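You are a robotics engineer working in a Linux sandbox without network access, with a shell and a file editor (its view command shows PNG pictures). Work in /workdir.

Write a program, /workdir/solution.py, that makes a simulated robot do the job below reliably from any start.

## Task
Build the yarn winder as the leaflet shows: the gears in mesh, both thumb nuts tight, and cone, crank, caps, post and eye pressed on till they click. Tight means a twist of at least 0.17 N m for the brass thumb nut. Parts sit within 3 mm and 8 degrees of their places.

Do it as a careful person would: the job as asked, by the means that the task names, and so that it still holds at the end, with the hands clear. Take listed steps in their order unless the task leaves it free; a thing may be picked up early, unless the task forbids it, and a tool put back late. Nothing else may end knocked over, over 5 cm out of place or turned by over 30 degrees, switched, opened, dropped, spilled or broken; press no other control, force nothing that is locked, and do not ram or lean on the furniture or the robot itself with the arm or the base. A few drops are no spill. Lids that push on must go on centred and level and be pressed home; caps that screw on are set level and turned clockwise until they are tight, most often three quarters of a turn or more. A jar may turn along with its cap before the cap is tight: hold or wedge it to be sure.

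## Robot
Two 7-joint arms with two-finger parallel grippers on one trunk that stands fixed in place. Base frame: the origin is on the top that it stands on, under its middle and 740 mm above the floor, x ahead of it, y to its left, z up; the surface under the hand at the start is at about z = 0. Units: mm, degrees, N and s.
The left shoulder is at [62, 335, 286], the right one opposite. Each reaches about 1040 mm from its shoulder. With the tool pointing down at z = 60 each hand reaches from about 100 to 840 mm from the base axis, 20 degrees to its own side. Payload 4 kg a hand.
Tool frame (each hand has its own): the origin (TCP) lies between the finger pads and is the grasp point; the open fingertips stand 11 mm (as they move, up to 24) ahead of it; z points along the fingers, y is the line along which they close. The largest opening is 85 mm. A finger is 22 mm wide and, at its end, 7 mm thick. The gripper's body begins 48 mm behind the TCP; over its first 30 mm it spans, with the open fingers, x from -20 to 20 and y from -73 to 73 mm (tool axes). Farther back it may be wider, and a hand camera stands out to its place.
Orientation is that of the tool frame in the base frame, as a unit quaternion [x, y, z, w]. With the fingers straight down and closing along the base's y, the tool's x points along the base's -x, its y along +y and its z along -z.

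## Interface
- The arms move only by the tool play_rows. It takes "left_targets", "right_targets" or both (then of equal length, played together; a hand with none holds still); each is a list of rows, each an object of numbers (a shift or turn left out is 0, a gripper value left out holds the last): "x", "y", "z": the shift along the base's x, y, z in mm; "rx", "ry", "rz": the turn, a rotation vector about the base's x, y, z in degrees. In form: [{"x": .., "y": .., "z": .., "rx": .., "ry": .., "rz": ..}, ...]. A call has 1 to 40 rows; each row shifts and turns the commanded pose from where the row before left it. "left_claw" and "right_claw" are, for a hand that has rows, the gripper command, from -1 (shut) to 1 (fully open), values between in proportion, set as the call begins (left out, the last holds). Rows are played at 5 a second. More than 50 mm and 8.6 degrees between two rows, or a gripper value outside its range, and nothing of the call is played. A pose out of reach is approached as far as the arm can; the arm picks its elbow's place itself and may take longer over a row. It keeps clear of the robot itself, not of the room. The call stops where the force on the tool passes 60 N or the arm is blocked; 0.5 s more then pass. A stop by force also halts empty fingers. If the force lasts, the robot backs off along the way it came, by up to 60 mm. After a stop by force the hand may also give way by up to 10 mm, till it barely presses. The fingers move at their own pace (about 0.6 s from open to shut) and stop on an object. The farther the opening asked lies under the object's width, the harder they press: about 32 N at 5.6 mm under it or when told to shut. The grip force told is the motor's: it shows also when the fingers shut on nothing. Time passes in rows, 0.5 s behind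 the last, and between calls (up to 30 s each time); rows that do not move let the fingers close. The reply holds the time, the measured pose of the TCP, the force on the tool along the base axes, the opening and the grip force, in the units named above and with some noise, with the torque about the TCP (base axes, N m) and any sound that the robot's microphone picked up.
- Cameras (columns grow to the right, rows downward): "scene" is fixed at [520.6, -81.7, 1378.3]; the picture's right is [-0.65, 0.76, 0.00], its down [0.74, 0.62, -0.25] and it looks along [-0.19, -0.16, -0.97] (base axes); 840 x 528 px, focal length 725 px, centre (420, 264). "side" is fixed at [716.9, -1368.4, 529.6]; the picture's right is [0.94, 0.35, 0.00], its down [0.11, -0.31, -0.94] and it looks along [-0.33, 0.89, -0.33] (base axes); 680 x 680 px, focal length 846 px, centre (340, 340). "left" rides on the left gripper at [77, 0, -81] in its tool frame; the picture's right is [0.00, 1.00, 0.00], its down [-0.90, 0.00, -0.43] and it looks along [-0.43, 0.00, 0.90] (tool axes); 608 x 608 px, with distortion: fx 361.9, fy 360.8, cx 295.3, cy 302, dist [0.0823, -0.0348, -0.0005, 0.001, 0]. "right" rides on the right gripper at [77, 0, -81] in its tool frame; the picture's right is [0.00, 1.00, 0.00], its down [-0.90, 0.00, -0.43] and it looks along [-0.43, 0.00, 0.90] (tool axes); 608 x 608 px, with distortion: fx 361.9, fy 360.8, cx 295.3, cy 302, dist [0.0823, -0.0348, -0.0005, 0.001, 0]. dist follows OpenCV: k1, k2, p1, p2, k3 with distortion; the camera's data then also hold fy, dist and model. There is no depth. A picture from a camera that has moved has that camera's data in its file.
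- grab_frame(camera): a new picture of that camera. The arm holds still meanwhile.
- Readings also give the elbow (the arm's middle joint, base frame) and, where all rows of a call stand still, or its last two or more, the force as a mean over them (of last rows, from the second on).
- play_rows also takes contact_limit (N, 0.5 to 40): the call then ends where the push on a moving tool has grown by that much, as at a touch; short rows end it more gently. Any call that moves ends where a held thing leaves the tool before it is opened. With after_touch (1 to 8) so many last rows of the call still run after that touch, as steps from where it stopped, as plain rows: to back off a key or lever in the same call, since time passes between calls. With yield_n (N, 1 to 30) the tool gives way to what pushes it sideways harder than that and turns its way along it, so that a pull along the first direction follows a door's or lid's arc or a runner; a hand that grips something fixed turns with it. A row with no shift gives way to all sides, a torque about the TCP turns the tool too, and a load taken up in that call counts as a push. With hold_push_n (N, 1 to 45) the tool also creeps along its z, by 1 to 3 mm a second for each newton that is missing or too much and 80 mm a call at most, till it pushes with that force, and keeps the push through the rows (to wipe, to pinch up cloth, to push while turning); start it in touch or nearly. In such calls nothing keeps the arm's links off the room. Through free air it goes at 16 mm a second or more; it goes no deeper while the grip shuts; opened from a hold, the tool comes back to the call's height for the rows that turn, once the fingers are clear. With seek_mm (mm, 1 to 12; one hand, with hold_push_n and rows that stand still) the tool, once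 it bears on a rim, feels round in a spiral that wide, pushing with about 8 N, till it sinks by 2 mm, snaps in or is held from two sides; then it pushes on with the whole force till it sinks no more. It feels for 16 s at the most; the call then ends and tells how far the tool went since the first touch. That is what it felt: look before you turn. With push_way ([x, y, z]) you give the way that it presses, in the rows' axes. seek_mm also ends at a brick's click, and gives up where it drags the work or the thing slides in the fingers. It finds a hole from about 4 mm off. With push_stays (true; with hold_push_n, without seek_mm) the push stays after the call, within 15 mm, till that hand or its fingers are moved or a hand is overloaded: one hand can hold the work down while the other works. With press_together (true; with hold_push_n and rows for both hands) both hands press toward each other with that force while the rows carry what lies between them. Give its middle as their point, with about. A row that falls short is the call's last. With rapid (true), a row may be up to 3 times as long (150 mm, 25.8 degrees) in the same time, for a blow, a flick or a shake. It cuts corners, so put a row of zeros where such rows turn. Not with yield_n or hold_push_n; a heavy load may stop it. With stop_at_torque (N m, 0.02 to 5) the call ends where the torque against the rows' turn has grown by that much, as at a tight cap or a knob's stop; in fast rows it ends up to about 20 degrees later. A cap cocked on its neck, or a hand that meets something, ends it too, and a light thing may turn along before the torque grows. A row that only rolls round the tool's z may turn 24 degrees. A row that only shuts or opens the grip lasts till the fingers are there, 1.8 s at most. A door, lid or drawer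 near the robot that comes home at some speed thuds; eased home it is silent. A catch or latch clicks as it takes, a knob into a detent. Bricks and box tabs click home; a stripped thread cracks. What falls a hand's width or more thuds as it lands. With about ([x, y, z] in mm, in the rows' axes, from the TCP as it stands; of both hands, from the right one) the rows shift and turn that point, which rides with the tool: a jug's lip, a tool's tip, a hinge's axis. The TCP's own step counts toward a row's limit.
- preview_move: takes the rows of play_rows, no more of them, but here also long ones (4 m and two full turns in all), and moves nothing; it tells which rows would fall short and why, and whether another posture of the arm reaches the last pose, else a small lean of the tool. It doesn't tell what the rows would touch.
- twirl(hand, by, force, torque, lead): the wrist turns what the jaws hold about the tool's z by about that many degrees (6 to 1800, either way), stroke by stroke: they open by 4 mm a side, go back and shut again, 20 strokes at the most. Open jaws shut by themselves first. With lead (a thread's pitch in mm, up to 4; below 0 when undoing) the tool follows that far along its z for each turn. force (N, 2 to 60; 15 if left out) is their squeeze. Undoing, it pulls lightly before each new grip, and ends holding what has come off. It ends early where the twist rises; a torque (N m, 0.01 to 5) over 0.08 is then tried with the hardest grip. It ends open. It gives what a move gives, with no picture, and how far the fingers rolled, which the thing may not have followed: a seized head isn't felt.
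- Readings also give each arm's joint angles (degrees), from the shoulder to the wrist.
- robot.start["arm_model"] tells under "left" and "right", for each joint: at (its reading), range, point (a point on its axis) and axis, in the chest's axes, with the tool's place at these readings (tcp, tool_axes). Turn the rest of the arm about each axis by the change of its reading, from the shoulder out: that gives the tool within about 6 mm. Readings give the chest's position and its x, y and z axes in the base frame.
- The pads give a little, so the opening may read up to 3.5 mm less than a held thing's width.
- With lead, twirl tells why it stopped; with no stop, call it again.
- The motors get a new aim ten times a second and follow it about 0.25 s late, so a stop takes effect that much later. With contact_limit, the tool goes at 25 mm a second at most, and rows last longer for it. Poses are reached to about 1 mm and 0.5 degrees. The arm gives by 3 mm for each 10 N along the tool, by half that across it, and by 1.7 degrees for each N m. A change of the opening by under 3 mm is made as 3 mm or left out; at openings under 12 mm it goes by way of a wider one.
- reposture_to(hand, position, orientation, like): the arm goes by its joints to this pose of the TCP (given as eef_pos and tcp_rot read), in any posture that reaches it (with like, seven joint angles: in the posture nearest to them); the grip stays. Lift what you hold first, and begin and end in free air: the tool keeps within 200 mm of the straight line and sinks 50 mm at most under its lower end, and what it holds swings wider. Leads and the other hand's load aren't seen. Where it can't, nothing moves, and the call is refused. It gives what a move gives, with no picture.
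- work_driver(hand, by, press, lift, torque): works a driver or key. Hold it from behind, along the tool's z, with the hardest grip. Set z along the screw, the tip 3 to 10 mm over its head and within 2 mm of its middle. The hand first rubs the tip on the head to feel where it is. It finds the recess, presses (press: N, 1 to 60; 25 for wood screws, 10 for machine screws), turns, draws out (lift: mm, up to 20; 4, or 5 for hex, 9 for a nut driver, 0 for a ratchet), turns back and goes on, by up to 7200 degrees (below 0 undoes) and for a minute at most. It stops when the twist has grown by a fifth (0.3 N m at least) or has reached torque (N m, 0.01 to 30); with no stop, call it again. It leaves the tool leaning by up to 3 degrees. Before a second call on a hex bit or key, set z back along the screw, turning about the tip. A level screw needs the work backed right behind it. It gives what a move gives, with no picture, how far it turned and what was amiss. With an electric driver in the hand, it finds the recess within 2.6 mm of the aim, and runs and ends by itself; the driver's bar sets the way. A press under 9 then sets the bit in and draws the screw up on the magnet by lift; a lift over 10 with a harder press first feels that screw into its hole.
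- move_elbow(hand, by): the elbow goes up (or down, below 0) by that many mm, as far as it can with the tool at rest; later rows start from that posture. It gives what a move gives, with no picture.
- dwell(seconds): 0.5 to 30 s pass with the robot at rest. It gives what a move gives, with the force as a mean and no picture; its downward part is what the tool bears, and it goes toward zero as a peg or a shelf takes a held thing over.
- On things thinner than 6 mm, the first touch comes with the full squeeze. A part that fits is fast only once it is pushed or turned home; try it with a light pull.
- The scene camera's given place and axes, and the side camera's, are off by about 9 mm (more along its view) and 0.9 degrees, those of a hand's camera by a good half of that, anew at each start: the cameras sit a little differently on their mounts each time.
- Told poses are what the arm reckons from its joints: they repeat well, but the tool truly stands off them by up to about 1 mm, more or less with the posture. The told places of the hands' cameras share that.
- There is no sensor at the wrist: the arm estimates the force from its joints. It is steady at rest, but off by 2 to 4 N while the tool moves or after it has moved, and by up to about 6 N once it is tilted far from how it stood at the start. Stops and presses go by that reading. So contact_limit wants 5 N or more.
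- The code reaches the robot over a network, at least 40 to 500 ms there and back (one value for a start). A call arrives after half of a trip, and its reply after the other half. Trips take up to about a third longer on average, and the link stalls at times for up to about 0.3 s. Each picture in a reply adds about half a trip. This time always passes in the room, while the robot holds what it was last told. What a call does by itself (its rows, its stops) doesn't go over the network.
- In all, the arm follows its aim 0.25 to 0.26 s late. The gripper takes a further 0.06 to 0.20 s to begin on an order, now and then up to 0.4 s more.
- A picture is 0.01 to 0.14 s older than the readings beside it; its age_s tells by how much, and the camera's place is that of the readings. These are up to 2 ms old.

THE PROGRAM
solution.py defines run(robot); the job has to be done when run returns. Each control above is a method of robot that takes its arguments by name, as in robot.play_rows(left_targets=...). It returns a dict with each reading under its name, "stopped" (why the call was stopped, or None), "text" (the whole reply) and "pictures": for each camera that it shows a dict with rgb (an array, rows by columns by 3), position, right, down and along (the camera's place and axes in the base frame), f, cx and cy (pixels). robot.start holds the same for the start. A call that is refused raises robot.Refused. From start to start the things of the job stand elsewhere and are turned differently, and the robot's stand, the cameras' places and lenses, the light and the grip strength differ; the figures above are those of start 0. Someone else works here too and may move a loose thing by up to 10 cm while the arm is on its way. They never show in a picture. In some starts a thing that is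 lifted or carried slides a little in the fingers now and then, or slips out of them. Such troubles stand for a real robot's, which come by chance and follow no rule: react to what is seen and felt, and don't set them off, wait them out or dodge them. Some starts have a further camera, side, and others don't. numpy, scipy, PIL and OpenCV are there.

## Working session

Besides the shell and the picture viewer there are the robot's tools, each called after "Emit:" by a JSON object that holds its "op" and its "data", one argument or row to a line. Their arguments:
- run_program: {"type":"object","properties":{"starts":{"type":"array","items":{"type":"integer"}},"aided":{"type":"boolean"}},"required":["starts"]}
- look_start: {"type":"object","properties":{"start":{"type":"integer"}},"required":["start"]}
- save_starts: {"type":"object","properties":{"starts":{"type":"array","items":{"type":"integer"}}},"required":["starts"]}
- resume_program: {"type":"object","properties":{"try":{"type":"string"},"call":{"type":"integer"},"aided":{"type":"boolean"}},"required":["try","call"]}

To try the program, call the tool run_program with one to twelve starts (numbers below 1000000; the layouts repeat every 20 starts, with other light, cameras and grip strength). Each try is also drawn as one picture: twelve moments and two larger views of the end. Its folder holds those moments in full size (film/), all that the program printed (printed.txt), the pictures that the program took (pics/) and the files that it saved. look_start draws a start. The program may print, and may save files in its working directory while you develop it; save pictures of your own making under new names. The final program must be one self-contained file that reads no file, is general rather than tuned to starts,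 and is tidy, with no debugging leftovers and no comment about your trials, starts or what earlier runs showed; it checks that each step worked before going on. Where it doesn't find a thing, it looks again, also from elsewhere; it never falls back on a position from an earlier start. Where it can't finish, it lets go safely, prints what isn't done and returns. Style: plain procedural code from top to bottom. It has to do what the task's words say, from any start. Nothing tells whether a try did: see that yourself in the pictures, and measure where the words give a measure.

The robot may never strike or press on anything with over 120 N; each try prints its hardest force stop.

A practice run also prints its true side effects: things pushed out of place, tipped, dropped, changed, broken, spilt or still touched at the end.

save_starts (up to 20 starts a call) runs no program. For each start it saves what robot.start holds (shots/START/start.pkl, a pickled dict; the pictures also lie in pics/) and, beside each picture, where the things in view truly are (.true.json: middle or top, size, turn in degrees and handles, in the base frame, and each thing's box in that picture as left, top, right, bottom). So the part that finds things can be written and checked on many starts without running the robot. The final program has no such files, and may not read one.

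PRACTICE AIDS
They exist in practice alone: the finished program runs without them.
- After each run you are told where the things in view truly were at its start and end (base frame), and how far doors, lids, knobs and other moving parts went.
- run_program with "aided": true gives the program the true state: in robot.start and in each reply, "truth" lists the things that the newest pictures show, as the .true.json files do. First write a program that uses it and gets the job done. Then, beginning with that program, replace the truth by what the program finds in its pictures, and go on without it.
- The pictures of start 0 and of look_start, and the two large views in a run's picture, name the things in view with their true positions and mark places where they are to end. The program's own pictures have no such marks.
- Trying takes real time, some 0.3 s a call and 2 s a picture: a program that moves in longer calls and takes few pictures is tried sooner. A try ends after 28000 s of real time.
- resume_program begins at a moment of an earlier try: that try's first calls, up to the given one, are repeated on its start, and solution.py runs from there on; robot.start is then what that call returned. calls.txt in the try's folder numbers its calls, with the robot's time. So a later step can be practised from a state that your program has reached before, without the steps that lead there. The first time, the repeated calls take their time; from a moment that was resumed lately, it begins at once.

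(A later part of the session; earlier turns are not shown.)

Emit:
{"op": "run_program", "data": {
  "starts": [104,109,112,114,115,116,117,118]
}}

```text
start 104: the program ran to its end; ended at 1456 s after 590 calls; force stops 0; side effects: none; picture: runs/030_start104/film.png
truly, at the start (base frame, mm): brass bush middle [459.0, -26.0, 14.0], turned 157.0 degrees; brass bush middle [284.0, -284.0, 14.0], turned -152.0 degrees; brass bush middle [284.0, -454.0, 14.0], turned -90.0 degrees; blue pinion middle [261.0, 107.0, 33.0], turned -87.0 degrees; white double gear middle [501.0, 144.0, 19.0], turned 116.0 degrees; green drive gear middle [183.0, -531.0, 33.0], turned -36.0 degrees; black spacer middle [219.0, -137.0, 16.0], turned 8.0 degrees; black spacer middle [292.0, -140.0, 16.0], turned 111.0 degrees; grey bridge plate middle [480.0, -213.0, 16.0], turned -90.0 degrees; white crank grip middle [447.0, -544.0, 12.0], turned 48.0 degrees; blue platter middle [275.0, 9.0, 14.0], turned -49.0 degrees; brass thumb nut middle [156.0, -414.0, 7.0], turned -24.0 degrees; brass thumb nut middle [386.0, -488.0, 7.0], turned 44.0 degrees; purple crank middle [389.0, -372.0, 12.0], turned 93.0 degrees; black end cap middle [454.0, -348.0, 7.0], turned 5.0 degrees; white yarn cone middle [130.0, 7.0, 17.0], turned -89.0 degrees
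truly, at the end (base frame, mm): brass bush middle [371.0, -172.0, 28.0], turned -162.0 degrees; brass bush middle [370.0, -253.0, 28.0], turned 87.0 degrees; brass bush middle [371.0, -211.0, 28.0], turned 133.0 degrees; blue pinion middle [371.0, -172.0, 50.0], turned -86.0 degrees; white double gear middle [371.0, -211.0, 36.0], turned 88.0 degrees; green drive gear middle [370.0, -254.0, 50.0], turned 88.0 degrees; black spacer middle [369.0, -295.0, 30.0], turned 112.0 degrees; black spacer middle [371.0, -142.0, 30.0], turned -129.0 degrees; grey bridge plate middle [371.0, -218.0, 50.0], turned -91.0 degrees; white crank grip middle [369.0, -288.0, 97.0], turned -148.0 degrees; blue platter middle [372.0, -172.0, 86.0], turned 93.0 degrees; brass thumb nut middle [369.0, -295.0, 61.0], turned 177.0 degrees; brass thumb nut middle [372.0, -141.0, 61.0], turned 40.0 degrees; purple crank middle [370.0, -269.0, 95.0], turned -92.0 degrees; black end cap middle [369.0, -289.0, 115.0], turned 153.0 degrees; white yarn cone middle [372.0, -172.0, 122.0], turned -23.0 degrees
The yarn winder is built.

start 109: the program ran to its end; ended at 1593 s after 629 calls; force stops 0; side effects: none; picture: runs/030_start109/film.png
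truly, at the start (base frame, mm): brass bush middle [111.0, -130.0, 14.0], turned -151.0 degrees; brass bush middle [308.0, -283.0, 14.0], turned -174.0 degrees; brass bush middle [287.0, -359.0, 14.0], turned -106.0 degrees; blue pinion middle [207.0, -294.0, 33.0], turned -26.0 degrees; white double gear middle [264.0, 181.0, 19.0], turned 180.0 degrees; green drive gear middle [209.0, -374.0, 33.0], turned 135.0 degrees; black spacer middle [349.0, -251.0, 16.0], turned 109.0 degrees; black spacer middle [335.0, -333.0, 16.0], turned 152.0 degrees; grey bridge plate middle [379.0, -115.0, 16.0], turned -94.0 degrees; white crank grip middle [146.0, -221.0, 12.0], turned -33.0 degrees; blue platter middle [249.0, 68.0, 14.0], turned -111.0 degrees; brass thumb nut middle [122.0, -174.0, 7.0], turned 174.0 degrees; brass thumb nut middle [198.0, -180.0, 7.0], turned 20.0 degrees; purple crank middle [243.0, -540.0, 12.0], turned -133.0 degrees; black end cap middle [398.0, -340.0, 7.0], turned 87.0 degrees; white yarn cone middle [106.0, 140.0, 17.0], turned 132.0 degrees
truly, at the end (base frame, mm): brass bush middle [271.0, -109.0, 28.0], turned -150.0 degrees; brass bush middle [272.0, -70.0, 28.0], turned 124.0 degrees; brass bush middle [271.0, -151.0, 28.0], turned 178.0 degrees; blue pinion middle [272.0, -70.0, 50.0], turned -142.0 degrees; white double gear middle [271.0, -109.0, 36.0], turned -63.0 degrees; green drive gear middle [271.0, -151.0, 50.0], turned 77.0 degrees; black spacer middle [272.0, -39.0, 30.0], turned -71.0 degrees; black spacer middle [271.0, -193.0, 30.0], turned -13.0 degrees; grey bridge plate middle [272.0, -116.0, 50.0], turned -91.0 degrees; white crank grip middle [264.0, -185.0, 97.0], turned -154.0 degrees; blue platter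 middle [272.0, -70.0, 86.0], turned -144.0 degrees; brass thumb nut middle [270.0, -193.0, 61.0], turned 148.0 degrees; brass thumb nut middle [272.0, -39.0, 61.0], turned 121.0 degrees; purple crank middle [268.0, -166.0, 95.0], turned -101.0 degrees; black end cap middle [264.0, -185.0, 116.0], turned -167.0 degrees; white yarn cone middle [272.0, -70.0, 122.0], turned 119.0 degrees
The yarn winder is built.

start 112: the program ran to its end; ended at 1440 s after 640 calls; force stops 0; side effects: none; picture: runs/030_start112/film.png
truly, at the start (base frame, mm): brass bush middle [129.0, 167.0, 14.0], turned 55.0 degrees; brass bush middle [170.0, -235.0, 14.0], turned -68.0 degrees; brass bush middle [262.0, -82.0, 14.0], turned 21.0 degrees; blue pinion middle [480.0, 251.0, 33.0], turned -119.0 degrees; white double gear middle [227.0, -155.0, 19.0], turned -129.0 degrees; green drive gear middle [469.0, -381.0, 33.0], turned 88.0 degrees; black spacer middle [359.0, -402.0, 16.0], turned -65.0 degrees; black spacer middle [292.0, -283.0, 16.0], turned -50.0 degrees; grey bridge plate middle [480.0, -113.0, 16.0], turned -90.0 degrees; white crank grip middle [585.0, -363.0, 12.0], turned 56.0 degrees; blue platter middle [294.0, 182.0, 14.0], turned 129.0 degrees; brass thumb nut middle [433.0, -270.0, 7.0], turned 70.0 degrees; brass thumb nut middle [358.0, -454.0, 7.0], turned -16.0 degrees; purple crank middle [227.0, -303.0, 12.0], turned 71.0 degrees; black end cap middle [266.0, -433.0, 7.0], turned -115.0 degrees; white yarn cone middle [568.0, 183.0, 17.0], turned 37.0 degrees
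truly, at the end (base frame, mm): brass bush middle [371.0, -111.0, 28.0], turned -97.0 degrees; brass bush middle [370.0, -153.0, 28.0], turned -8.0 degrees; brass bush middle [371.0, -72.0, 28.0], turned -114.0 degrees; blue pinion middle [371.0, -72.0, 50.0], turned 87.0 degrees; white double gear middle [371.0, -111.0, 36.0], turned 91.0 degrees; green drive gear middle [371.0, -153.0, 50.0], turned 90.0 degrees; black spacer middle [371.0, -41.0, 30.0], turned 70.0 degrees; black spacer middle [370.0, -195.0, 30.0], turned -156.0 degrees; grey bridge plate middle [371.0, -117.0, 50.0], turned -90.0 degrees; white crank grip middle [371.0, -188.0, 97.0], turned 57.0 degrees; blue platter middle [372.0, -72.0, 86.0], turned -4.0 degrees; brass thumb nut middle [371.0, -41.0, 61.0], turned 139.0 degrees; brass thumb nut middle [370.0, -195.0, 61.0], turned 99.0 degrees; purple crank middle [371.0, -169.0, 94.0], turned -90.0 degrees; black end cap middle [371.0, -188.0, 115.0], turned 169.0 degrees; white yarn cone middle [372.0, -72.0, 122.0], turned 78.0 degrees
The yarn winder is built.

start 114: the program ran to its end; ended at 1541 s after 541 calls; force stops 0; side effects: none; picture: runs/030_start114/film.png
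truly, at the start (base frame, mm): brass bush middle [276.0, -239.0, 14.0], turned -99.0 degrees; brass bush middle [339.0, -321.0, 14.0], turned 76.0 degrees; brass bush middle [397.0, -116.0, 14.0], turned 35.0 degrees; blue pinion middle [328.0, -28.0, 33.0], turned 2.0 degrees; white double gear middle [181.0, -246.0, 19.0], turned -42.0 degrees; green drive gear middle [729.0, -623.0, 33.0], turned 80.0 degrees; black spacer middle [543.0, -504.0, 16.0], turned -155.0 degrees; black spacer middle [422.0, -395.0, 16.0], turned 28.0 degrees; grey bridge plate middle [561.0, -235.0, 16.0], turned -45.0 degrees; white crank grip middle [491.0, -134.0, 12.0], turned -47.0 degrees; blue platter middle [196.0, -101.0, 14.0], turned 13.0 degrees; brass thumb nut middle [708.0, -351.0, 7.0], turned 160.0 degrees; brass thumb nut middle [824.0, -308.0, 7.0], turned -72.0 degrees; purple crank middle [691.0, -482.0, 12.0], turned -80.0 degrees; black end cap middle [776.0, -437.0, 7.0], turned 141.0 degrees; white yarn cone middle [339.0, -148.0, 17.0], turned 124.0 degrees
truly, at the end (base frame, mm): brass bush middle [509.0, -340.0, 28.0], turned -146.0 degrees; brass bush middle [480.0, -310.0, 28.0], turned -119.0 degrees; brass bush middle [453.0, -282.0, 28.0], turned 153.0 degrees; blue pinion middle [453.0, -282.0, 50.0], turned -56.0 degrees; white double gear middle [480.0, -311.0, 36.0], turned 138.0 degrees; green drive gear middle [509.0, -340.0, 50.0], turned 135.0 degrees; black spacer middle [431.0, -260.0, 30.0], turned -110.0 degrees; black spacer middle [539.0, -370.0, 30.0], turned 58.0 degrees; grey bridge plate middle [485.0, -315.0, 50.0], turned -45.0 degrees; white crank grip middle [491.0, -134.0, 12.0], turned -47.0 degrees; blue platter middle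 [196.0, -101.0, 14.0], turned 13.0 degrees; brass thumb nut middle [431.0, -260.0, 61.0], turned -100.0 degrees; brass thumb nut middle [834.0, -286.0, 7.0], turned -74.0 degrees; purple crank middle [691.0, -482.0, 12.0], turned -80.0 degrees; black end cap middle [776.0, -437.0, 7.0], turned 141.0 degrees; white yarn cone middle [339.0, -148.0, 17.0], turned 124.0 degrees
second nut: the nut lay where no grip was possible
second nut: the nut lay where no grip was possible
second nut: the nut lay where no grip was possible
second nut: the nut lay where no grip was possible
second nut: the nut lay where no grip was possible
second nut: the nut lay where no grip was possible
second nut: the nut lay where no grip was possible
second nut: the nut lay where no grip was possible
second nut: the nut lay where no grip was possible
second nut: the nut lay where no grip was possible
second nut: the nut lay where no grip was possible
second nut: the nut lay where no grip was possible
second nut: the nut lay where no grip was possible
second nut: the nut lay where no grip was possible
second nut: the nut lay where no grip was possible
second nut: the nut lay where no grip was possible
Stopped: the second nut could not be built in. Not done: second nut, platter, cone, green cap, crank, grip, end cap, post, eye

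start 115: the program ran to its end; ended at 1472 s after 652 calls; force stops 0; side effects: none; picture: runs/030_start115/film.png
truly, at the start (base frame, mm): brass bush middle [399.0, -43.0, 14.0], turned -39.0 degrees; brass bush middle [363.0, -111.0, 14.0], turned -168.0 degrees; brass bush middle [284.0, -79.0, 14.0], turned -110.0 degrees; blue pinion middle [493.0, 50.0, 33.0], turned -70.0 degrees; white double gear middle [254.0, 154.0, 19.0], turned 8.0 degrees; green drive gear middle [240.0, -447.0, 33.0], turned 124.0 degrees; black spacer middle [190.0, -238.0, 16.0], turned 154.0 degrees; black spacer middle [309.0, -571.0, 16.0], turned -76.0 degrees; grey bridge plate middle [430.0, -263.0, 16.0], turned -90.0 degrees; white crank grip middle [84.0, -458.0, 12.0], turned 60.0 degrees; blue platter middle [227.0, 19.0, 14.0], turned -110.0 degrees; brass thumb nut middle [135.0, -309.0, 7.0], turned -15.0 degrees; brass thumb nut middle [210.0, -601.0, 7.0], turned -66.0 degrees; purple crank middle [409.0, -635.0, 12.0], turned -91.0 degrees; black end cap middle [165.0, -417.0, 7.0], turned 165.0 degrees; white yarn cone middle [196.0, -103.0, 17.0], turned 67.0 degrees
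truly, at the end (base frame, mm): brass bush middle [320.0, -222.0, 28.0], turned 34.0 degrees; brass bush middle [319.0, -261.0, 28.0], turned 11.0 degrees; brass bush middle [320.0, -303.0, 28.0], turned 84.0 degrees; blue pinion middle [319.0, -221.0, 50.0], turned 95.0 degrees; white double gear middle [320.0, -261.0, 36.0], turned -90.0 degrees; green drive gear middle [320.0, -303.0, 50.0], turned 91.0 degrees; black spacer middle [319.0, -344.0, 30.0], turned -26.0 degrees; black spacer middle [320.0, -191.0, 30.0], turned -15.0 degrees; grey bridge plate middle [320.0, -267.0, 50.0], turned -90.0 degrees; white crank grip middle [321.0, -337.0, 97.0], turned 104.0 degrees; blue platter middle [320.0, -221.0, 86.0], turned 95.0 degrees; brass thumb nut middle [319.0, -345.0, 61.0], turned 57.0 degrees; brass thumb nut middle [319.0, -191.0, 61.0], turned -146.0 degrees; purple crank middle [320.0, -318.0, 95.0], turned -89.0 degrees; black end cap middle [321.0, -337.0, 116.0], turned 167.0 degrees; white yarn cone middle [320.0, -221.0, 122.0], turned -75.0 degrees
first bush: the grip on the bush failed
The yarn winder is built.

start 116: the program ran to its end; ended at 1923 s after 593 calls; force stops 1, the hardest at 60 N; side effects: wd base tipped; picture: runs/030_start116/film.png
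truly, at the start (base frame, mm): brass bush middle [318.0, -5.0, 14.0], turned -51.0 degrees; brass bush middle [315.0, -496.0, 14.0], turned -153.0 degrees; brass bush middle [450.0, -344.0, 14.0], turned -6.0 degrees; blue pinion middle [492.0, -69.0, 33.0], turned -142.0 degrees; white double gear middle [223.0, 150.0, 19.0], turned -91.0 degrees; green drive gear middle [467.0, -412.0, 33.0], turned -133.0 degrees; black spacer middle [413.0, -509.0, 16.0], turned 115.0 degrees; black spacer middle [251.0, -242.0, 16.0], turned 164.0 degrees; grey bridge plate middle [475.0, -214.0, 16.0], turned -89.0 degrees; white crank grip middle [286.0, -350.0, 12.0], turned -153.0 degrees; blue platter middle [280.0, -107.0, 14.0], turned -94.0 degrees; brass thumb nut middle [200.0, -287.0, 7.0], turned 163.0 degrees; brass thumb nut middle [260.0, -200.0, 7.0], turned 80.0 degrees; purple crank middle [350.0, -426.0, 12.0], turned 119.0 degrees; black end cap middle [426.0, -572.0, 7.0], turned 86.0 degrees; white yarn cone middle [202.0, 29.0, 17.0], turned 62.0 degrees
truly, at the end (base frame, mm): brass bush middle [213.0, -10.0, 29.0], turned -19.0 degrees; brass bush middle [252.0, -26.0, 30.0], turned 152.0 degrees; brass bush middle [172.0, -6.0, 24.0], turned 125.0 degrees; blue pinion middle [164.0, -25.0, 16.0], turned 156.0 degrees; white double gear middle [210.0, -17.0, 26.0], turned -23.0 degrees; green drive gear middle [244.0, -45.0, 21.0], turned -23.0 degrees; black spacer middle [289.0, -45.0, 29.0], turned 142.0 degrees; black spacer middle [149.0, 18.0, 29.0], turned 70.0 degrees; grey bridge plate middle [212.0, -30.0, 21.0], turned -24.0 degrees; white crank grip middle [286.0, -350.0, 12.0], turned -153.0 degrees; blue platter middle [280.0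, -107.0, 14.0], turned -94.0 degrees; brass thumb nut middle [200.0, -287.0, 7.0], turned 163.0 degrees; brass thumb nut middle [137.0, -7.0, 16.0], turned 75.0 degrees; purple crank middle [350.0, -426.0, 12.0], turned 119.0 degrees; black end cap middle [426.0, -572.0, 7.0], turned 86.0 degrees; white yarn cone middle [73.0, -25.0, 17.0], turned 57.0 degrees
first spacer: the spacer slipped out of the fingers
first nut: the grip on the nut failed
first nut: the nut slipped out of the fingers
first nut: the winder is not where it was
first nut: the nut slipped out of the fingers
first nut: the winder is not where it was
first nut: the nut slipped out of the fingers
first nut: the winder was not found again
first nut: the winder was not found again
first nut: the winder was not found again
first nut: the winder was not found again
first nut: the winder was not found again
first nut: the winder was not found again
first nut: the winder was not found again
first nut: the winder was not found again
first nut: the winder was not found again
first nut: the winder was not found again
Stopped: the first nut could not be built in. Not done: first nut, second nut, platter, cone, green cap, crank, grip, end cap, post, eye

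start 117: the program ran to its end; ended at 616 s after 230 calls; force stops 0; side effects: none; picture: runs/030_start117/film.png
truly, at the start (base frame, mm): brass bush middle [276.0, 225.0, 14.0], turned 136.0 degrees; brass bush middle [165.0, 243.0, 14.0], turned 151.0 degrees; brass bush middle [132.0, 164.0, 14.0], turned 136.0 degrees; blue pinion middle [86.0, 55.0, 33.0], turned -72.0 degrees; white double gear middle [185.0, 340.0, 19.0], turned -46.0 degrees; green drive gear middle [211.0, -143.0, 33.0], turned -19.0 degrees; black spacer middle [264.0, -293.0, 16.0], turned -12.0 degrees; black spacer middle [367.0, -152.0, 16.0], turned -59.0 degrees; grey bridge plate middle [330.0, 37.0, 16.0], turned -90.0 degrees; white crank grip middle [316.0, -87.0, 12.0], turned -127.0 degrees; blue platter middle [276.0, 382.0, 14.0], turned -16.0 degrees; brass thumb nut middle [368.0, -250.0, 7.0], turned 1.0 degrees; brass thumb nut middle [190.0, -253.0, 7.0], turned -91.0 degrees; purple crank middle [123.0, -24.0, 12.0], turned 165.0 degrees; black end cap middle [239.0, -231.0, 7.0], turned -84.0 degrees; white yarn cone middle [-32.0, 208.0, 17.0], turned 30.0 degrees
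truly, at the end (base frame, mm): brass bush middle [220.0, 77.0, 28.0], turned -102.0 degrees; brass bush middle [220.0, -4.0, 28.0], turned 91.0 degrees; brass bush middle [220.0, 38.0, 28.0], turned -120.0 degrees; blue pinion middle [221.0, 77.0, 50.0], turned -90.0 degrees; white double gear middle [185.0, 340.0, 19.0], turned -46.0 degrees; green drive gear middle [211.0, -143.0, 33.0], turned -19.0 degrees; black spacer middle [264.0, -293.0, 16.0], turned -12.0 degrees; black spacer middle [367.0, -152.0, 16.0], turned -59.0 degrees; grey bridge plate middle [330.0, 37.0, 16.0], turned -90.0 degrees; white crank grip middle [316.0, -87.0, 12.0], turned -127.0 degrees; blue platter middle [276.0, 382.0, 14.0], turned -16.0 degrees; brass thumb nut middle [368.0, -250.0, 7.0], turned 1.0 degrees; brass thumb nut middle [190.0, -253.0, 7.0], turned -91.0 degrees; purple crank middle [123.0, -24.0, 12.0], turned 165.0 degrees; black end cap middle [239.0, -231.0, 7.0], turned -84.0 degrees; white yarn cone middle [-32.0, 208.0, 17.0], turned 30.0 degrees
pinion: the left arm found no way
pinion: the left arm found no way
pinion: the left arm found no way
pinion: the left arm found no way
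pinion: the left arm found no way
pinion: the left arm found no way
pinion: the left arm found no way
double gear: the left arm found no way
double gear: the left arm found no way
double gear: the left arm found no way
double gear: the left arm found no way
double gear: the left arm found no way
double gear: the left arm found no way
double gear: the left arm found no way
double gear: the left arm found no way
double gear: the left arm found no way
double gear: the left arm found no way
double gear: the left arm found no way
double gear: the left arm found no way
double gear: the left arm found no way
double gear: the left arm found no way
double gear: the left arm found no way
double gear: the left arm found no way
Stopped: the double gear could not be built in. Not done: double gear, drive gear, first spacer, second spacer, bridge, first nut, second nut, platter, cone, green cap, crank, grip, end cap, post, eye

start 118: the program ran to its end; ended at 743 s after 450 calls; force stops 0; side effects: none; picture: runs/030_start118/film.png
truly, at the start (base frame, mm): brass bush middle [316.0, -194.0, 14.0], turned -21.0 degrees; brass bush middle [89.0, -45.0, 14.0], turned 162.0 degrees; brass bush middle [447.0, -274.0, 14.0], turned -67.0 degrees; blue pinion middle [271.0, 108.0, 33.0], turned -109.0 degrees; white double gear middle [51.0, 166.0, 19.0], turned -162.0 degrees; green drive gear middle [546.0, -371.0, 33.0], turned 127.0 degrees; black spacer middle [218.0, -92.0, 16.0], turned -150.0 degrees; black spacer middle [420.0, -221.0, 16.0], turned 6.0 degrees; grey bridge plate middle [419.0, -23.0, 16.0], turned -45.0 degrees; white crank grip middle [649.0, -328.0, 12.0], turned -93.0 degrees; blue platter middle [153.0, 24.0, 14.0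], turned -23.0 degrees; brass thumb nut middle [519.0, -172.0, 7.0], turned -135.0 degrees; brass thumb nut middle [375.0, -295.0, 7.0], turned 105.0 degrees; purple crank middle [722.0, -159.0, 12.0], turned -154.0 degrees; black end cap middle [417.0, -76.0, 7.0], turned -31.0 degrees; white yarn cone middle [105.0, -123.0, 17.0], turned -158.0 degrees
truly, at the end (base frame, mm): brass bush middle [316.0, -194.0, 14.0], turned -21.0 degrees; brass bush middle [89.0, -45.0, 14.0], turned 162.0 degrees; brass bush middle [447.0, -274.0, 14.0], turned -67.0 degrees; blue pinion middle [271.0, 108.0, 33.0], turned -109.0 degrees; white double gear middle [51.0, 166.0, 19.0], turned -162.0 degrees; green drive gear middle [546.0, -371.0, 33.0], turned 127.0 degrees; black spacer middle [218.0, -92.0, 16.0], turned -150.0 degrees; black spacer middle [420.0, -221.0, 16.0], turned 6.0 degrees; grey bridge plate middle [419.0, -23.0, 16.0], turned -45.0 degrees; white crank grip middle [649.0, -328.0, 12.0], turned -93.0 degrees; blue platter middle [153.0, 24.0, 14.0], turned -23.0 degrees; brass thumb nut middle [519.0, -172.0, 7.0], turned -135.0 degrees; brass thumb nut middle [375.0, -295.0, 7.0], turned 105.0 degrees; purple crank middle [722.0, -159.0, 12.0], turned -154.0 degrees; black end cap middle [417.0, -76.0, 7.0], turned -31.0 degrees; white yarn cone middle [105.0, -123.0, 17.0], turned -158.0 degrees
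first bush: the right arm found no way
first bush: the right arm found no way
first bush: the right arm found no way
first bush: the right arm found no way
first bush: the right arm found no way
first bush: the right arm found no way
first bush: the right arm found no way
first bush: the right arm found no way
first bush: the right arm found no way
first bush: the right arm found no way
first bush: the right arm found no way
first bush: the right arm found no way
first bush: the right arm found no way
first bush: the right arm found no way
first bush: the right arm found no way
first bush: the right arm found no way
Stopped: the first bush could not be built in. Not done: first bush, second bush, third bush, pinion, double gear, drive gear, first spacer, second spacer, bridge, first nut, second nut, platter, cone, green cap, crank, grip, end cap, post, eye
```

```bash
cd /workdir; cat pr.sh; W=220 ./pr.sh 030_start118 | head -90
```

```text
#!/bin/bash
sed -E -e 's/; the commanded pose[^|]*//g' -e 's/[a-z]* joints allow a turn[^]]*]//' -e 's/the force on the tool changed by as much as was asked/TOUCH/' -e 's/row ([0-9]+)(, [0-9]+)+/row \1../' -e 's/ +/ /g' -e 's/hand would fall short: //' runs/$1*/log.txt | grep -v "stopped: play_rows stopped in row .*TOUCH" | cut -c1-${W:-240}
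[0s c0 p0] base spotted 0.9770617 (340.0,-88.0,0.0) yaw -45.0 lean 0.0
[26s c13 p1] calib view right (355.5,-73.0,134.5) yaw 30.0 lean 160.0 fill 0.92 [-4. -4. 0. 0. 0. 0.]
[34s c15 p2] calib view right (407.1,-139.5,135.2) yaw 150.4 lean 155.0 fill 0.91 [-4. 0. 0. 0. 0. 0.]
[46s c17 p3] calib view right (338.2,-7.2,135.4) yaw -90.3 lean 155.2 fill 0.93 [ 4. -4. 0. 0. 0. 0.]
[46s c17 p3] fit base right 3 [-1.6 1.5 -0.2 0. 0. -0.2] [-0.3 1. -7.7 -0.6 -0.2 0.2] 0.75
[72s c30 p3] elbow left [ 25. 39. -20. 62. -11. 89. 109.] 140 to [ 33. 38. -4. 62. -20. 91. 116.] 175
[74s c32 p4] calib view left (411.6,-57.2,135.3) yaw -149.7 lean 154.8 fill 0.96 [-2.4 2.5 0.2 0. 0. 0.2]
[88s c42 p5] calib view left (349.8,-79.1,135.2) yaw 30.0 lean 159.7 fill 0.98 [-2.4 -5.5 0.2 0. 0. 0.2]
[98s c49 p6] calib view left (296.3,-17.0,134.3) yaw -60.0 lean 155.1 fill 0.98 [-2.4 -1.5 0.2 0. 0. 0.2]
[98s c49 p6] fit base left 3 [-0.8 -0.7 -0.1 0. 0. 0.2] [-1.6 -2.5 0.7 0. -0.3 0.6] 0.75
[98s c49 p6] leaflet (24.0,173.0,0.0) yaw 2.0 lean 0.0 (23.8,173.8,-0.0) yaw 2.2 lean 0.0 0.63
[98s c49 p6] found spacer (216.8,-91.5,-0.2) yaw 0.0 lean 0.0 rank 0.66 weight 2.4
[98s c49 p6] found bridge (418.9,-23.3,11.2) yaw -45.3 lean 0.0 rank 0.53 weight 1.3
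[98s c49 p6] found platter (152.5,25.4,0.2) yaw 0.0 lean 0.0 rank 0.66 weight 1.4
[98s c49 p6] found spacer (419.1,-221.5,-0.2) yaw 0.0 lean 0.0 rank 0.66 weight 3.9
[98s c49 p6] found bush (313.9,-193.9,0.0) yaw 0.0 lean 0.0 rank 0.65 weight 8.5
[98s c49 p6] found nut (373.6,-293.8,-0.0) yaw 0.0 lean 0.0 rank 0.64 weight 1.5
[98s c49 p6] found end cap (415.3,-77.1,0.0) yaw 0.0 lean 0.0 rank 0.60 weight 8.8
[98s c49 p6] found nut (516.8,-172.3,-0.0) yaw 0.0 lean 0.0 rank 0.58 weight 1.7
[98s c49 p6] found cone (139.3,-108.1,20.7) yaw -158.6 lean 95.7 rank 0.46 weight 1.8
[98s c49 p6] found pinion (270.8,108.0,-0.0) yaw 70.9 lean 0.0 rank 0.40 weight 1.7
[98s c49 p6] found bush (444.9,-274.3,-0.0) yaw 0.0 lean 0.0 rank 0.39 weight 0.7
[133s c51 p7] search 0 ['bush', 'drive gear', 'green cap', 'eye', 'crank', 'double gear', 'grip', 'post'] [ 457. -466. 6.] []
[133s c51 p7] found grip (649.0,-329.0,-0.0) yaw 0.0 lean 0.0 rank 0.52 weight 0.7
[133s c51 p7] found eye (698.8,-258.6,7.9) yaw 55.7 lean 90.0 rank 0.41 weight 0.6
[133s c51 p7] found drive gear (546.0,-371.0,-0.0) yaw -52.9 lean 0.0 rank 0.36 weight 0.8
[149s c57 p8] search 1 ['bush', 'green cap', 'crank', 'double gear', 'post'] [159. 224. 6.] []
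[149s c57 p8] found green cap (118.7,124.1,-0.1) yaw 0.0 lean 0.0 rank 0.63 weight 0.8
[149s c57 p8] found double gear (49.2,166.2,0.0) yaw 18.0 lean 0.0 rank 0.39 weight 0.6
[149s c57 p8] found post (200.8,148.1,-0.2) yaw 20.9 lean 0.0 rank 0.37 weight 1.0
[193s c69 p8] posture right [ 56. -41. -49. 133. -30. 54. -1.] [103. -18. -37. 133. 12. 46. -57.]
[193s c69 p9] search 2 ['bush', 'crank'] [-90. -22. 6.] []
[193s c69 p9] found bush (87.7,-45.1,-0.0) yaw 0.0 lean 0.0 rank 0.44 weight 0.6
[203s c74 p9] reposture right [106. 29. -72. 74. 27. 95. -25.] [115. 21. -49. 75. 15. 91. -14.]
[217s c87 p9] search 3 ['crank'] [ 741. -185. 6.] []
[229s c99 p9] elbow left [ 96. -19. 7. 75. 5. 109. -8.] 127 to [ 96. -19. 7. 75. 5. 109. -8.] 128
[231s c101 p9] elbow left [ 96. -19. 7. 75. 5. 109. -8.] 128 to [ 96. -19. 7. 75. 5. 109. -8.] 128
[235s c106 p9] elbow left [ 90. -20. 13. 75. 10. 110. -14.] 133 to [ 90. -20. 13. 75. 10. 110. -14.] 133
[238s c108 p9] elbow left [ 83. -22. 18. 75. 14. 111. -21.] 138 to [ 63. -20. 11. 75. 8. 109. -12.] 187
[242s c112 p9] search 4 ['crank'] [ 758. -238. 6.] []
[269s c137 p9] search 5 ['crank'] [ 670. -149. 6.] []
[276s c145 p9] search 6 ['crank'] [ 722. -344. 6.] []
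[287s c156 p9] search 7 ['crank'] [ 156. -377. 6.] []
[295s c160 p9] posture right [ 145. 34. -30. 92. 40. 99. -154.] [ 16. -43. -119. 91. 6. 81. -110.]
[295s c160 p10] search 8 ['crank'] [-19. 13. 6.] []
[306s c165 p10] LINKS right -2 [ 97.2 26.6 -67.9 74.9 24.7 93.8 -23. ]
[306s c165 p10] reposture right [ 97. 27. -68. 75. 25. 94. -23.] [136. 15. -3. 76. 1. 89. -1.]
[325s c180 p10] search 9 ['crank'] [ 793. -238. 6.] []
[352s c202 p10] search 10 ['crank'] [ 670. -149. 6.] []
[377s c214 p10] search 11 ['crank'] [ 139. -359. 6.] []
[402s c231 p10] search 12 ['crank'] [ 687. -379. 6.] []
[419s c243 p10] LINKS left -10 [157. -28.4 106.5 98.6 15.9 100.8 153.3]
[419s c243 p10] stopped: play_rows stopped in row 3 (left hand): the arm was blocked (upper arm on something outside)
[420s c244 p10] elbow left [157. -28. 106. 99. 16. 101. 153.] 60 to [167. -19. 128. 98. 10. 98. 167.] 130
[423s c247 p10] elbow left [159. -20. 114. 88. 10. 111. 163.] 117 to [163. -17. 122. 88. 9. 111. 167.] 137
[433s c254 p10] reposture left [117. 35. 93. 78. -35. 102. 36.] [70. 14. 3. 76. -1. 89. 1.]
[452s c267 p11] search 13 ['crank'] [ 89. 331. 6.] []
[482s c286 p11] search 14 ['crank'] [ 403. -625. 6.] []
[495s c293 p11] elbow left [ 82. -22. 14. 76. 13. 111. -20.] 137 to [ 49. -20. 3. 76. 2. 109. -3.] 220
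[507s c303 p11] search 15 ['crank'] [ 811. -256. 6.] []
[537s c324 p11] search 16 ['crank'] [ 688. -131. 6.] []
[552s c335 p11] search 17 ['crank'] [ 209. -394. 6.] []
[563s c343 p11] search 18 ['crank'] [ 68. -323. 6.] []
[574s c351 p11] search 19 ['crank'] [ 315. -536. 6.] []
[586s c358 p11] posture right [ 148. 16. -49. 125. 39. 86. -158.] [-117. 16. 66. 128. 27. 69. -130.]
[586s c358 p12] search 20 ['crank'] [-1. -5. 6.] []
[600s c366 p12] reposture right [108. 21. -51. 75. 17. 91. -15.] [139. 15. -3. 76. 1. 89. -1.]
[619s c383 p12] search 21 ['crank'] [ 651. -379. 6.] []
[626s c391 p12] search 22 ['crank'] [ 403. -625. 6.] []
[637s c402 p12] search 23 ['crank'] [ 635. -184. 6.] []
[637s c402 p12] STEP first bush 0 call 414
[641s c404 p12] SETBACK the right arm found no way
[641s c404 p12] STEP first bush 1 call 416
[644s c406 p12] SETBACK the right arm found no way
[644s c406 p12] STEP first bush 2 call 418
[648s c408 p12] SETBACK the right arm found no way
[648s c408 p12] STEP first bush 3 call 420
[651s c410 p12] SETBACK the right arm found no way
[651s c410 p12] STEP first bush 4 call 422
[654s c412 p12] SETBACK the right arm found no way
[654s c412 p12] STEP first bush 5 call 424
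[658s c414 p12] SETBACK the right arm found no way
[658s c414 p12] STEP first bush 6 call 426
[666s c416 p12] SETBACK the right arm found no way
[666s c416 p12] STEP first bush 7 call 428
[674s c418 p12] SETBACK the right arm found no way
[674s c418 p12] STEP first bush 8 call 430
[682s c420 p12] SETBACK the right arm found no way
[682s c420 p12] STEP first bush 9 call 432
[690s c422 p12] SETBACK the right arm found no way
```

```bash
cd /workdir && W=220 ./pr.sh 030_start117 | grep -v "found\|calib\|search" | head -90
```

```text
[0s c0 p0] base spotted 0.98545706 (220.0,32.0,0.0) yaw -90.0 lean 0.0
[7s c2 p0] LINKS left -23 [ -1.9 32. 41.5 78.2 -21.1 77.6 -136.6]
[26s c6 p3] fit base right 3 [ 8.9 5.9 -0.4 0. 0. -3.1] [3.3 9.2 1.4 0.1 0.1 0.2] 0.74
[38s c8 p3] LINKS left -21 [ -1.9 32. 41.5 78.2 -21.1 77.6 -136.6]
[67s c16 p6] fit base left 3 [ 0.3 0.9 -0.1 0. 0. 0. ] [-2.6 2.8 8.3 0.1 0.4 -0.1] 0.70
[67s c16 p6] leaflet (4.0,173.0,0.0) yaw -0.0 lean 0.0 (3.8,174.2,0.3) yaw -0.2 lean 0.0 0.58
[117s c20 p7] posture left [-50. 14. 84. 117. -8. 82. 19.] [-111. 5. 9. 115. -1. 80. 1.]
[133s c24 p9] posture right [-13. -50. 64. 122. 26. 97. -58.] [-64. -4. 61. 122. 5. 79. 3.]
[194s c44 p15] posture left [ 91. 24. -57. 124. 22. 66. -13.] [138. 13. 4. 126. 5. 60. 12.]
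[194s c44 p17] STEP first bush 0 call 61
[218s c49 p18] look bush [-0.7 -0.4 -0.1 0. 0. 0. ] fit 0.89 share 1.01 score 0.72
[223s c52 p18] grip bush right tilt 0 [-0.5 -0.2 -0.5 0.1 0.2 -0. ] F [-1.38, 0.06, 1.3] M [0.08, -0.09, 0.15] w 12.8 g 28.1
[230s c55 p18] posture right [ 32. 50. -60. 104. 51. 58. -54.] [ 67. 34. -2. 105. 2. 41. -10.]
[230s c55 p19] in hand bush [ 0.1 0.1 0. 0. -0. -0. ] 0.40 loose 0.49
[230s c55 p19] winder [-0.7 -0.7 0. 0. 0. 0. ] 0.71
[232s c56 p19] hover [ 0.4 -0.4 33.3 -0.1 -0.1 0.1] F [0.9, 0.3, -0.9] M [0.05, 0.19, -0.08] w 12.8 g 27.2
[234s c57 p19] lower [ 0.1 -0. 0.8 -0.1 -0.1 0.1] F [0.1, -0.5, 2.2] M [0.17, 0.17, 0.09] w 12.8 g 27.9
[237s c59 p20] winder [-0.1 -0.1 0. 0. 0. -0. ] 0.75
[237s c59 p20] check bush [ 0. 0. -0.4 0. 0. 0. ] 0.78 []
[237s c59 p21] STEP second bush 0 call 80
[247s c61 p22] look bush [-0.5 -0.6 -0. 0. 0. 0. ] fit 0.95 share 1.01 score 0.74
[253s c64 p22] grip bush right tilt 0 [ 1.3 0.4 0. 0.1 -0.1 -0.2] F [-1.53, 0.23, 0.42] M [-0.03, -0.07, -0.02] w 12.8 g 28.0
[260s c67 p22] posture right [ 28. 46. -60. 111. 50. 54. -54.] [ 65. 30. -2. 113. 1. 37. -8.]
[260s c67 p23] in hand bush [ 0.5 -0. 0. -0. 0. 0. ] 0.44 loose 0.48
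[260s c67 p23] winder [-0.1 0. 0. 0. 0. 0. ] 0.73
[263s c68 p23] hover [-0.7 0.3 33.2 -0.1 0.1 0.1] F [-0.3, -0.8, -0.7] M [0.26, -0.02, 0.02] w 12.8 g 27.6
[265s c69 p23] lower [-0.1 -0.1 0.3 0.2 -0.3 0.1] F [-0.5, 1.0, 2.0] M [-0.13, 0.26, 0.08] w 12.8 g 27.9
[267s c71 p24] winder [ 0.1 0.1 0. 0. 0. -0. ] 0.74
[267s c71 p24] check bush [ 0. 0. -0.5 0. 0. 0. ] 0.75 []
[267s c71 p25] STEP third bush 0 call 96
[276s c73 p26] look bush [-0.8 -0.5 -0.1 0. 0. 0. ] fit 0.91 share 1.01 score 0.74
[282s c76 p26] grip bush right tilt 0 [ 1.1 -0.8 0. -0.1 -0. -0.1] F [-2.07, -0.43, 0.63] M [0.2, -0.24, 0.06] w 12.8 g 27.6
[290s c79 p27] in hand bush [-1.2 -0.1 -0. -0. -0. -0. ] 0.45 loose 0.46
[290s c79 p27] winder [ 0.3 0.2 0. 0. 0. -0. ] 0.76
[292s c80 p27] hover [-0.2 0.7 32.3 0.4 -0.2 0.4] F [0.1, 0.6, 0.9] M [-0.04, -0.02, -0.03] w 12.8 g 27.7
[294s c81 p27] lower [-0.5 0.2 0.7 -0.5 -0.1 -0.1] F [-1.6, -0.4, 1.4] M [0.18, -0.21, 0.03] w 12.8 g 27.8
[297s c83 p28] winder [ 0.3 -0. 0. 0. 0. -0. ] 0.78
[297s c83 p28] check bush [ 0. 0. -0.3 0. 0. 0. ] 0.80 []
[297s c83 p29] STEP pinion 0 call 112
[309s c86 p29] preview: left row 1 (row 1: joint 1 at its end (1 is at the shoulder); short by 4.0 mm and 0.0 degrees; another posture of the arm reaches the last pose)
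[309s c87 p29] preview: left row 1 (row 1: joint 1 at its end (1 is at the shoulder); short by 28.0 mm and 1.0 degrees; another posture of the arm reaches the last pose)
[309s c88 p29] preview: left row 1 (row 1: joint 1 at its end (1 is at the shoulder); short by 28.0 mm and 1.0 degrees; another posture of the arm reaches the last pose)
[316s c90 p29] reposture left [175. 38. -90. 75. 39. 101. -36.] [-138. 14. 3. 76. -1. 89. 1.]
[316s c90 p30] STEP pinion 1 call 120
[321s c92 p30] reposture left [175. 38. -90. 75. 39. 101. -36.] [-138. 14. 3. 76. -1. 89. 1.]
[321s c92 p31] STEP pinion 2 call 123
[329s c94 p31] reposture left [176. 40. -92. 74. 41. 103. -38.] [-138. 14. 3. 76. -1. 89. 1.]
[329s c94 p32] STEP pinion 3 call 126
[334s c96 p32] reposture left [175. 37. -89. 75. 38. 101. -35.] [-139. 14. 3. 76. -1. 89. 1.]
[334s c96 p33] STEP pinion 4 call 129
[341s c98 p33] reposture left [175. 37. -89. 75. 38. 101. -35.] [-139. 14. 3. 76. -1. 89. 1.]
[341s c98 p34] STEP pinion 5 call 132
[348s c100 p34] reposture left [175. 36. -86. 75. 36. 100. -34.] [-139. 14. 3. 76. -1. 89. 1.]
[348s c100 p35] STEP pinion 6 call 135
[355s c102 p35] reposture left [175. 36. -86. 74. 36. 100. -33.] [-139. 14. 3. 76. -1. 89. 1.]
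[355s c102 p36] STEP pinion 7 call 138
[366s c104 p36] posture right [ 52. 36. -50. 113. 37. 48. -43.] [ 84. 26. -2. 114. 1. 40. -9.]
[366s c104 p37] look pinion [-0.1 -0.7 0.3 0. 0. -0.2] fit 0.96 share 1.01 score 0.50
[373s c107 p37] grip pinion right tilt 0 [ 0.4 0.1 0.4 0.2 -0.3 0.1] F [-1.6, 0.34, 0.68] M [0.01, -0.37, -0.12] w 19.6 g 28.1
[376s c110 p38] in hand pinion [ 0.4 0.4 -0. -0. 0. -0.4] 0.42 loose 0.43
[376s c110 p38] winder [-0.4 -0.1 0. 0. 0. 0.1] 0.76
[379s c111 p38] hover [-1.4 -0.3 29.2 0.2 0.1 -0.1] F [-0.9, 0.3, -0.7] M [0.03, 0.05, -0.09] w 19.6 g 27.7
[382s c112 p38] lower [ 0.1 0.1 0.4 -0.2 -0.1 -0.1] F [-0.6, -0.3, 0.5] M [0.1, 0.23, -0.02] w 19.6 g 27.8
[384s c114 p39] winder [ 0.1 0.1 0. 0. 0. -0. ] 0.77
[384s c114 p39] check pinion [ 0. 0. -0.5 0. 0. 0.2] 0.52 []
[384s c114 p40] STEP double gear 0 call 154
[384s c114 p40] detour double gear left 30 (186.5,340.2,-0.1) yaw -46.1 lean 0.0 to (110.6,-128.9,0.0) yaw -60.0 lean 0.0
[405s c118 p40] reposture left [175. 37. -88. 75. 38. 101. -35.] [-139. 14. 3. 76. -1. 89. 1.]
[405s c118 p41] STEP double gear 1 call 159
[405s c118 p41] detour double gear left 30 (186.5,340.2,-0.1) yaw -46.1 lean 0.0 to (110.6,-128.9,0.0) yaw -80.0 lean 0.0
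[415s c120 p41] reposture left [175. 36. -86. 75. 37. 100. -34.] [-139. 14. 3. 76. -1. 89. 1.]
[415s c120 p42] STEP double gear 2 call 162
[415s c120 p42] detour double gear left 30 (186.5,340.2,-0.1) yaw -46.1 lean 0.0 to (110.6,-128.9,0.0) yaw -100.0 lean 0.0
[423s c122 p42] reposture left [175. 36. -86. 74. 37. 100. -34.] [-139. 14. 3. 76. -1. 89. 1.]
[423s c122 p43] STEP double gear 3 call 165
[423s c122 p43] detour double gear left 30 (186.5,340.2,-0.1) yaw -46.1 lean 0.0 to (110.6,-128.9,0.0) yaw -40.0 lean 0.0
[432s c124 p43] reposture left [175. 36. -86. 74. 37. 100. -34.] [-139. 14. 3. 76. -1. 89. 1.]
[432s c124 p44] STEP double gear 4 call 168
[432s c124 p44] detour double gear left 30 (186.5,340.2,-0.1) yaw -46.1 lean 0.0 to (110.6,-128.9,0.0) yaw -120.0 lean 0.0
[440s c126 p44] reposture left [175. 37. -88. 75. 38. 101. -35.] [-139. 14. 3. 76. -1. 89. 1.]
[440s c126 p45] STEP double gear 5 call 171
[440s c126 p45] detour double gear left -30 (186.5,340.2,-0.1) yaw -46.1 lean 0.0 to (110.6,-128.9,0.0) yaw -60.0 lean 0.0
[449s c128 p45] reposture left [175. 34. -83. 75. 34. 98. -32.] [-139. 14. 3. 76. -1. 89. 1.]
[449s c128 p46] STEP double gear 6 call 174
[449s c128 p46] detour double gear left -30 (186.5,340.2,-0.1) yaw -46.1 lean 0.0 to (110.6,-128.9,0.0) yaw -40.0 lean 0.0
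[458s c130 p46] reposture left [175. 34. -83. 75. 34. 99. -32.] [-139. 14. 3. 76. -1. 89. 1.]
[458s c130 p47] STEP double gear 7 call 177
[458s c130 p47] detour double gear left 30 (186.5,340.2,-0.1) yaw -46.1 lean 0.0 to (110.6,-128.9,0.0) yaw -20.0 lean 0.0
[479s c132 p47] reposture left [176. 35. -85. 74. 36. 100. -33.] [-139. 14. 3. 76. -1. 89. 1.]
[479s c132 p48] STEP double gear 8 call 180
```

```bash
cd /workdir && sed -n 108,135p runs/030_start117/calls.txt | cut -c1-420; echo; sed -n 400,425p runs/030_start118/calls.txt | cut -c1-330
```

```text
108 294.5 s play_rows
109 296.0 s play_rows
110 297.1 s play_rows
111 297.2 s grab_frame
112 298.4 s grab_frame
113 301.6 s preview_move
114 308.8 s play_rows
115 312.1 s preview_move
116 312.5 s preview_move
117 312.9 s preview_move
118 313.4 s preview_move
119 316.1 s play_rows
120 316.4 s grab_frame
121 320.4 s preview_move
122 321.4 s play_rows
123 321.7 s grab_frame
124 327.9 s preview_move
125 329.1 s play_rows
126 329.3 s grab_frame
127 333.3 s preview_move
128 334.5 s play_rows
129 334.7 s grab_frame
130 340.3 s preview_move
131 341.3 s play_rows
132 341.6 s grab_frame
133 346.4 s preview_move
134 348.1 s play_rows
135 348.4 s grab_frame

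400 623.1 s preview_move
401 624.2 s play_rows
402 625.0 s preview_move
403 626.0 s play_rows
404 627.1 s preview_move
405 628.6 s play_rows
406 629.7 s play_rows
407 630.1 s preview_move
408 631.3 s play_rows
409 631.9 s preview_move
410 633.0 s play_rows
411 633.8 s preview_move
412 634.9 s play_rows
413 635.6 s preview_move
414 636.7 s play_rows
415 639.9 s preview_move
416 641.0 s play_rows
417 643.3 s preview_move
418 644.4 s play_rows
419 646.5 s preview_move
420 647.6 s play_rows
421 649.9 s preview_move
422 651.0 s play_rows
423 653.3 s preview_move
424 654.4 s play_rows
425 656.8 s preview_move
```

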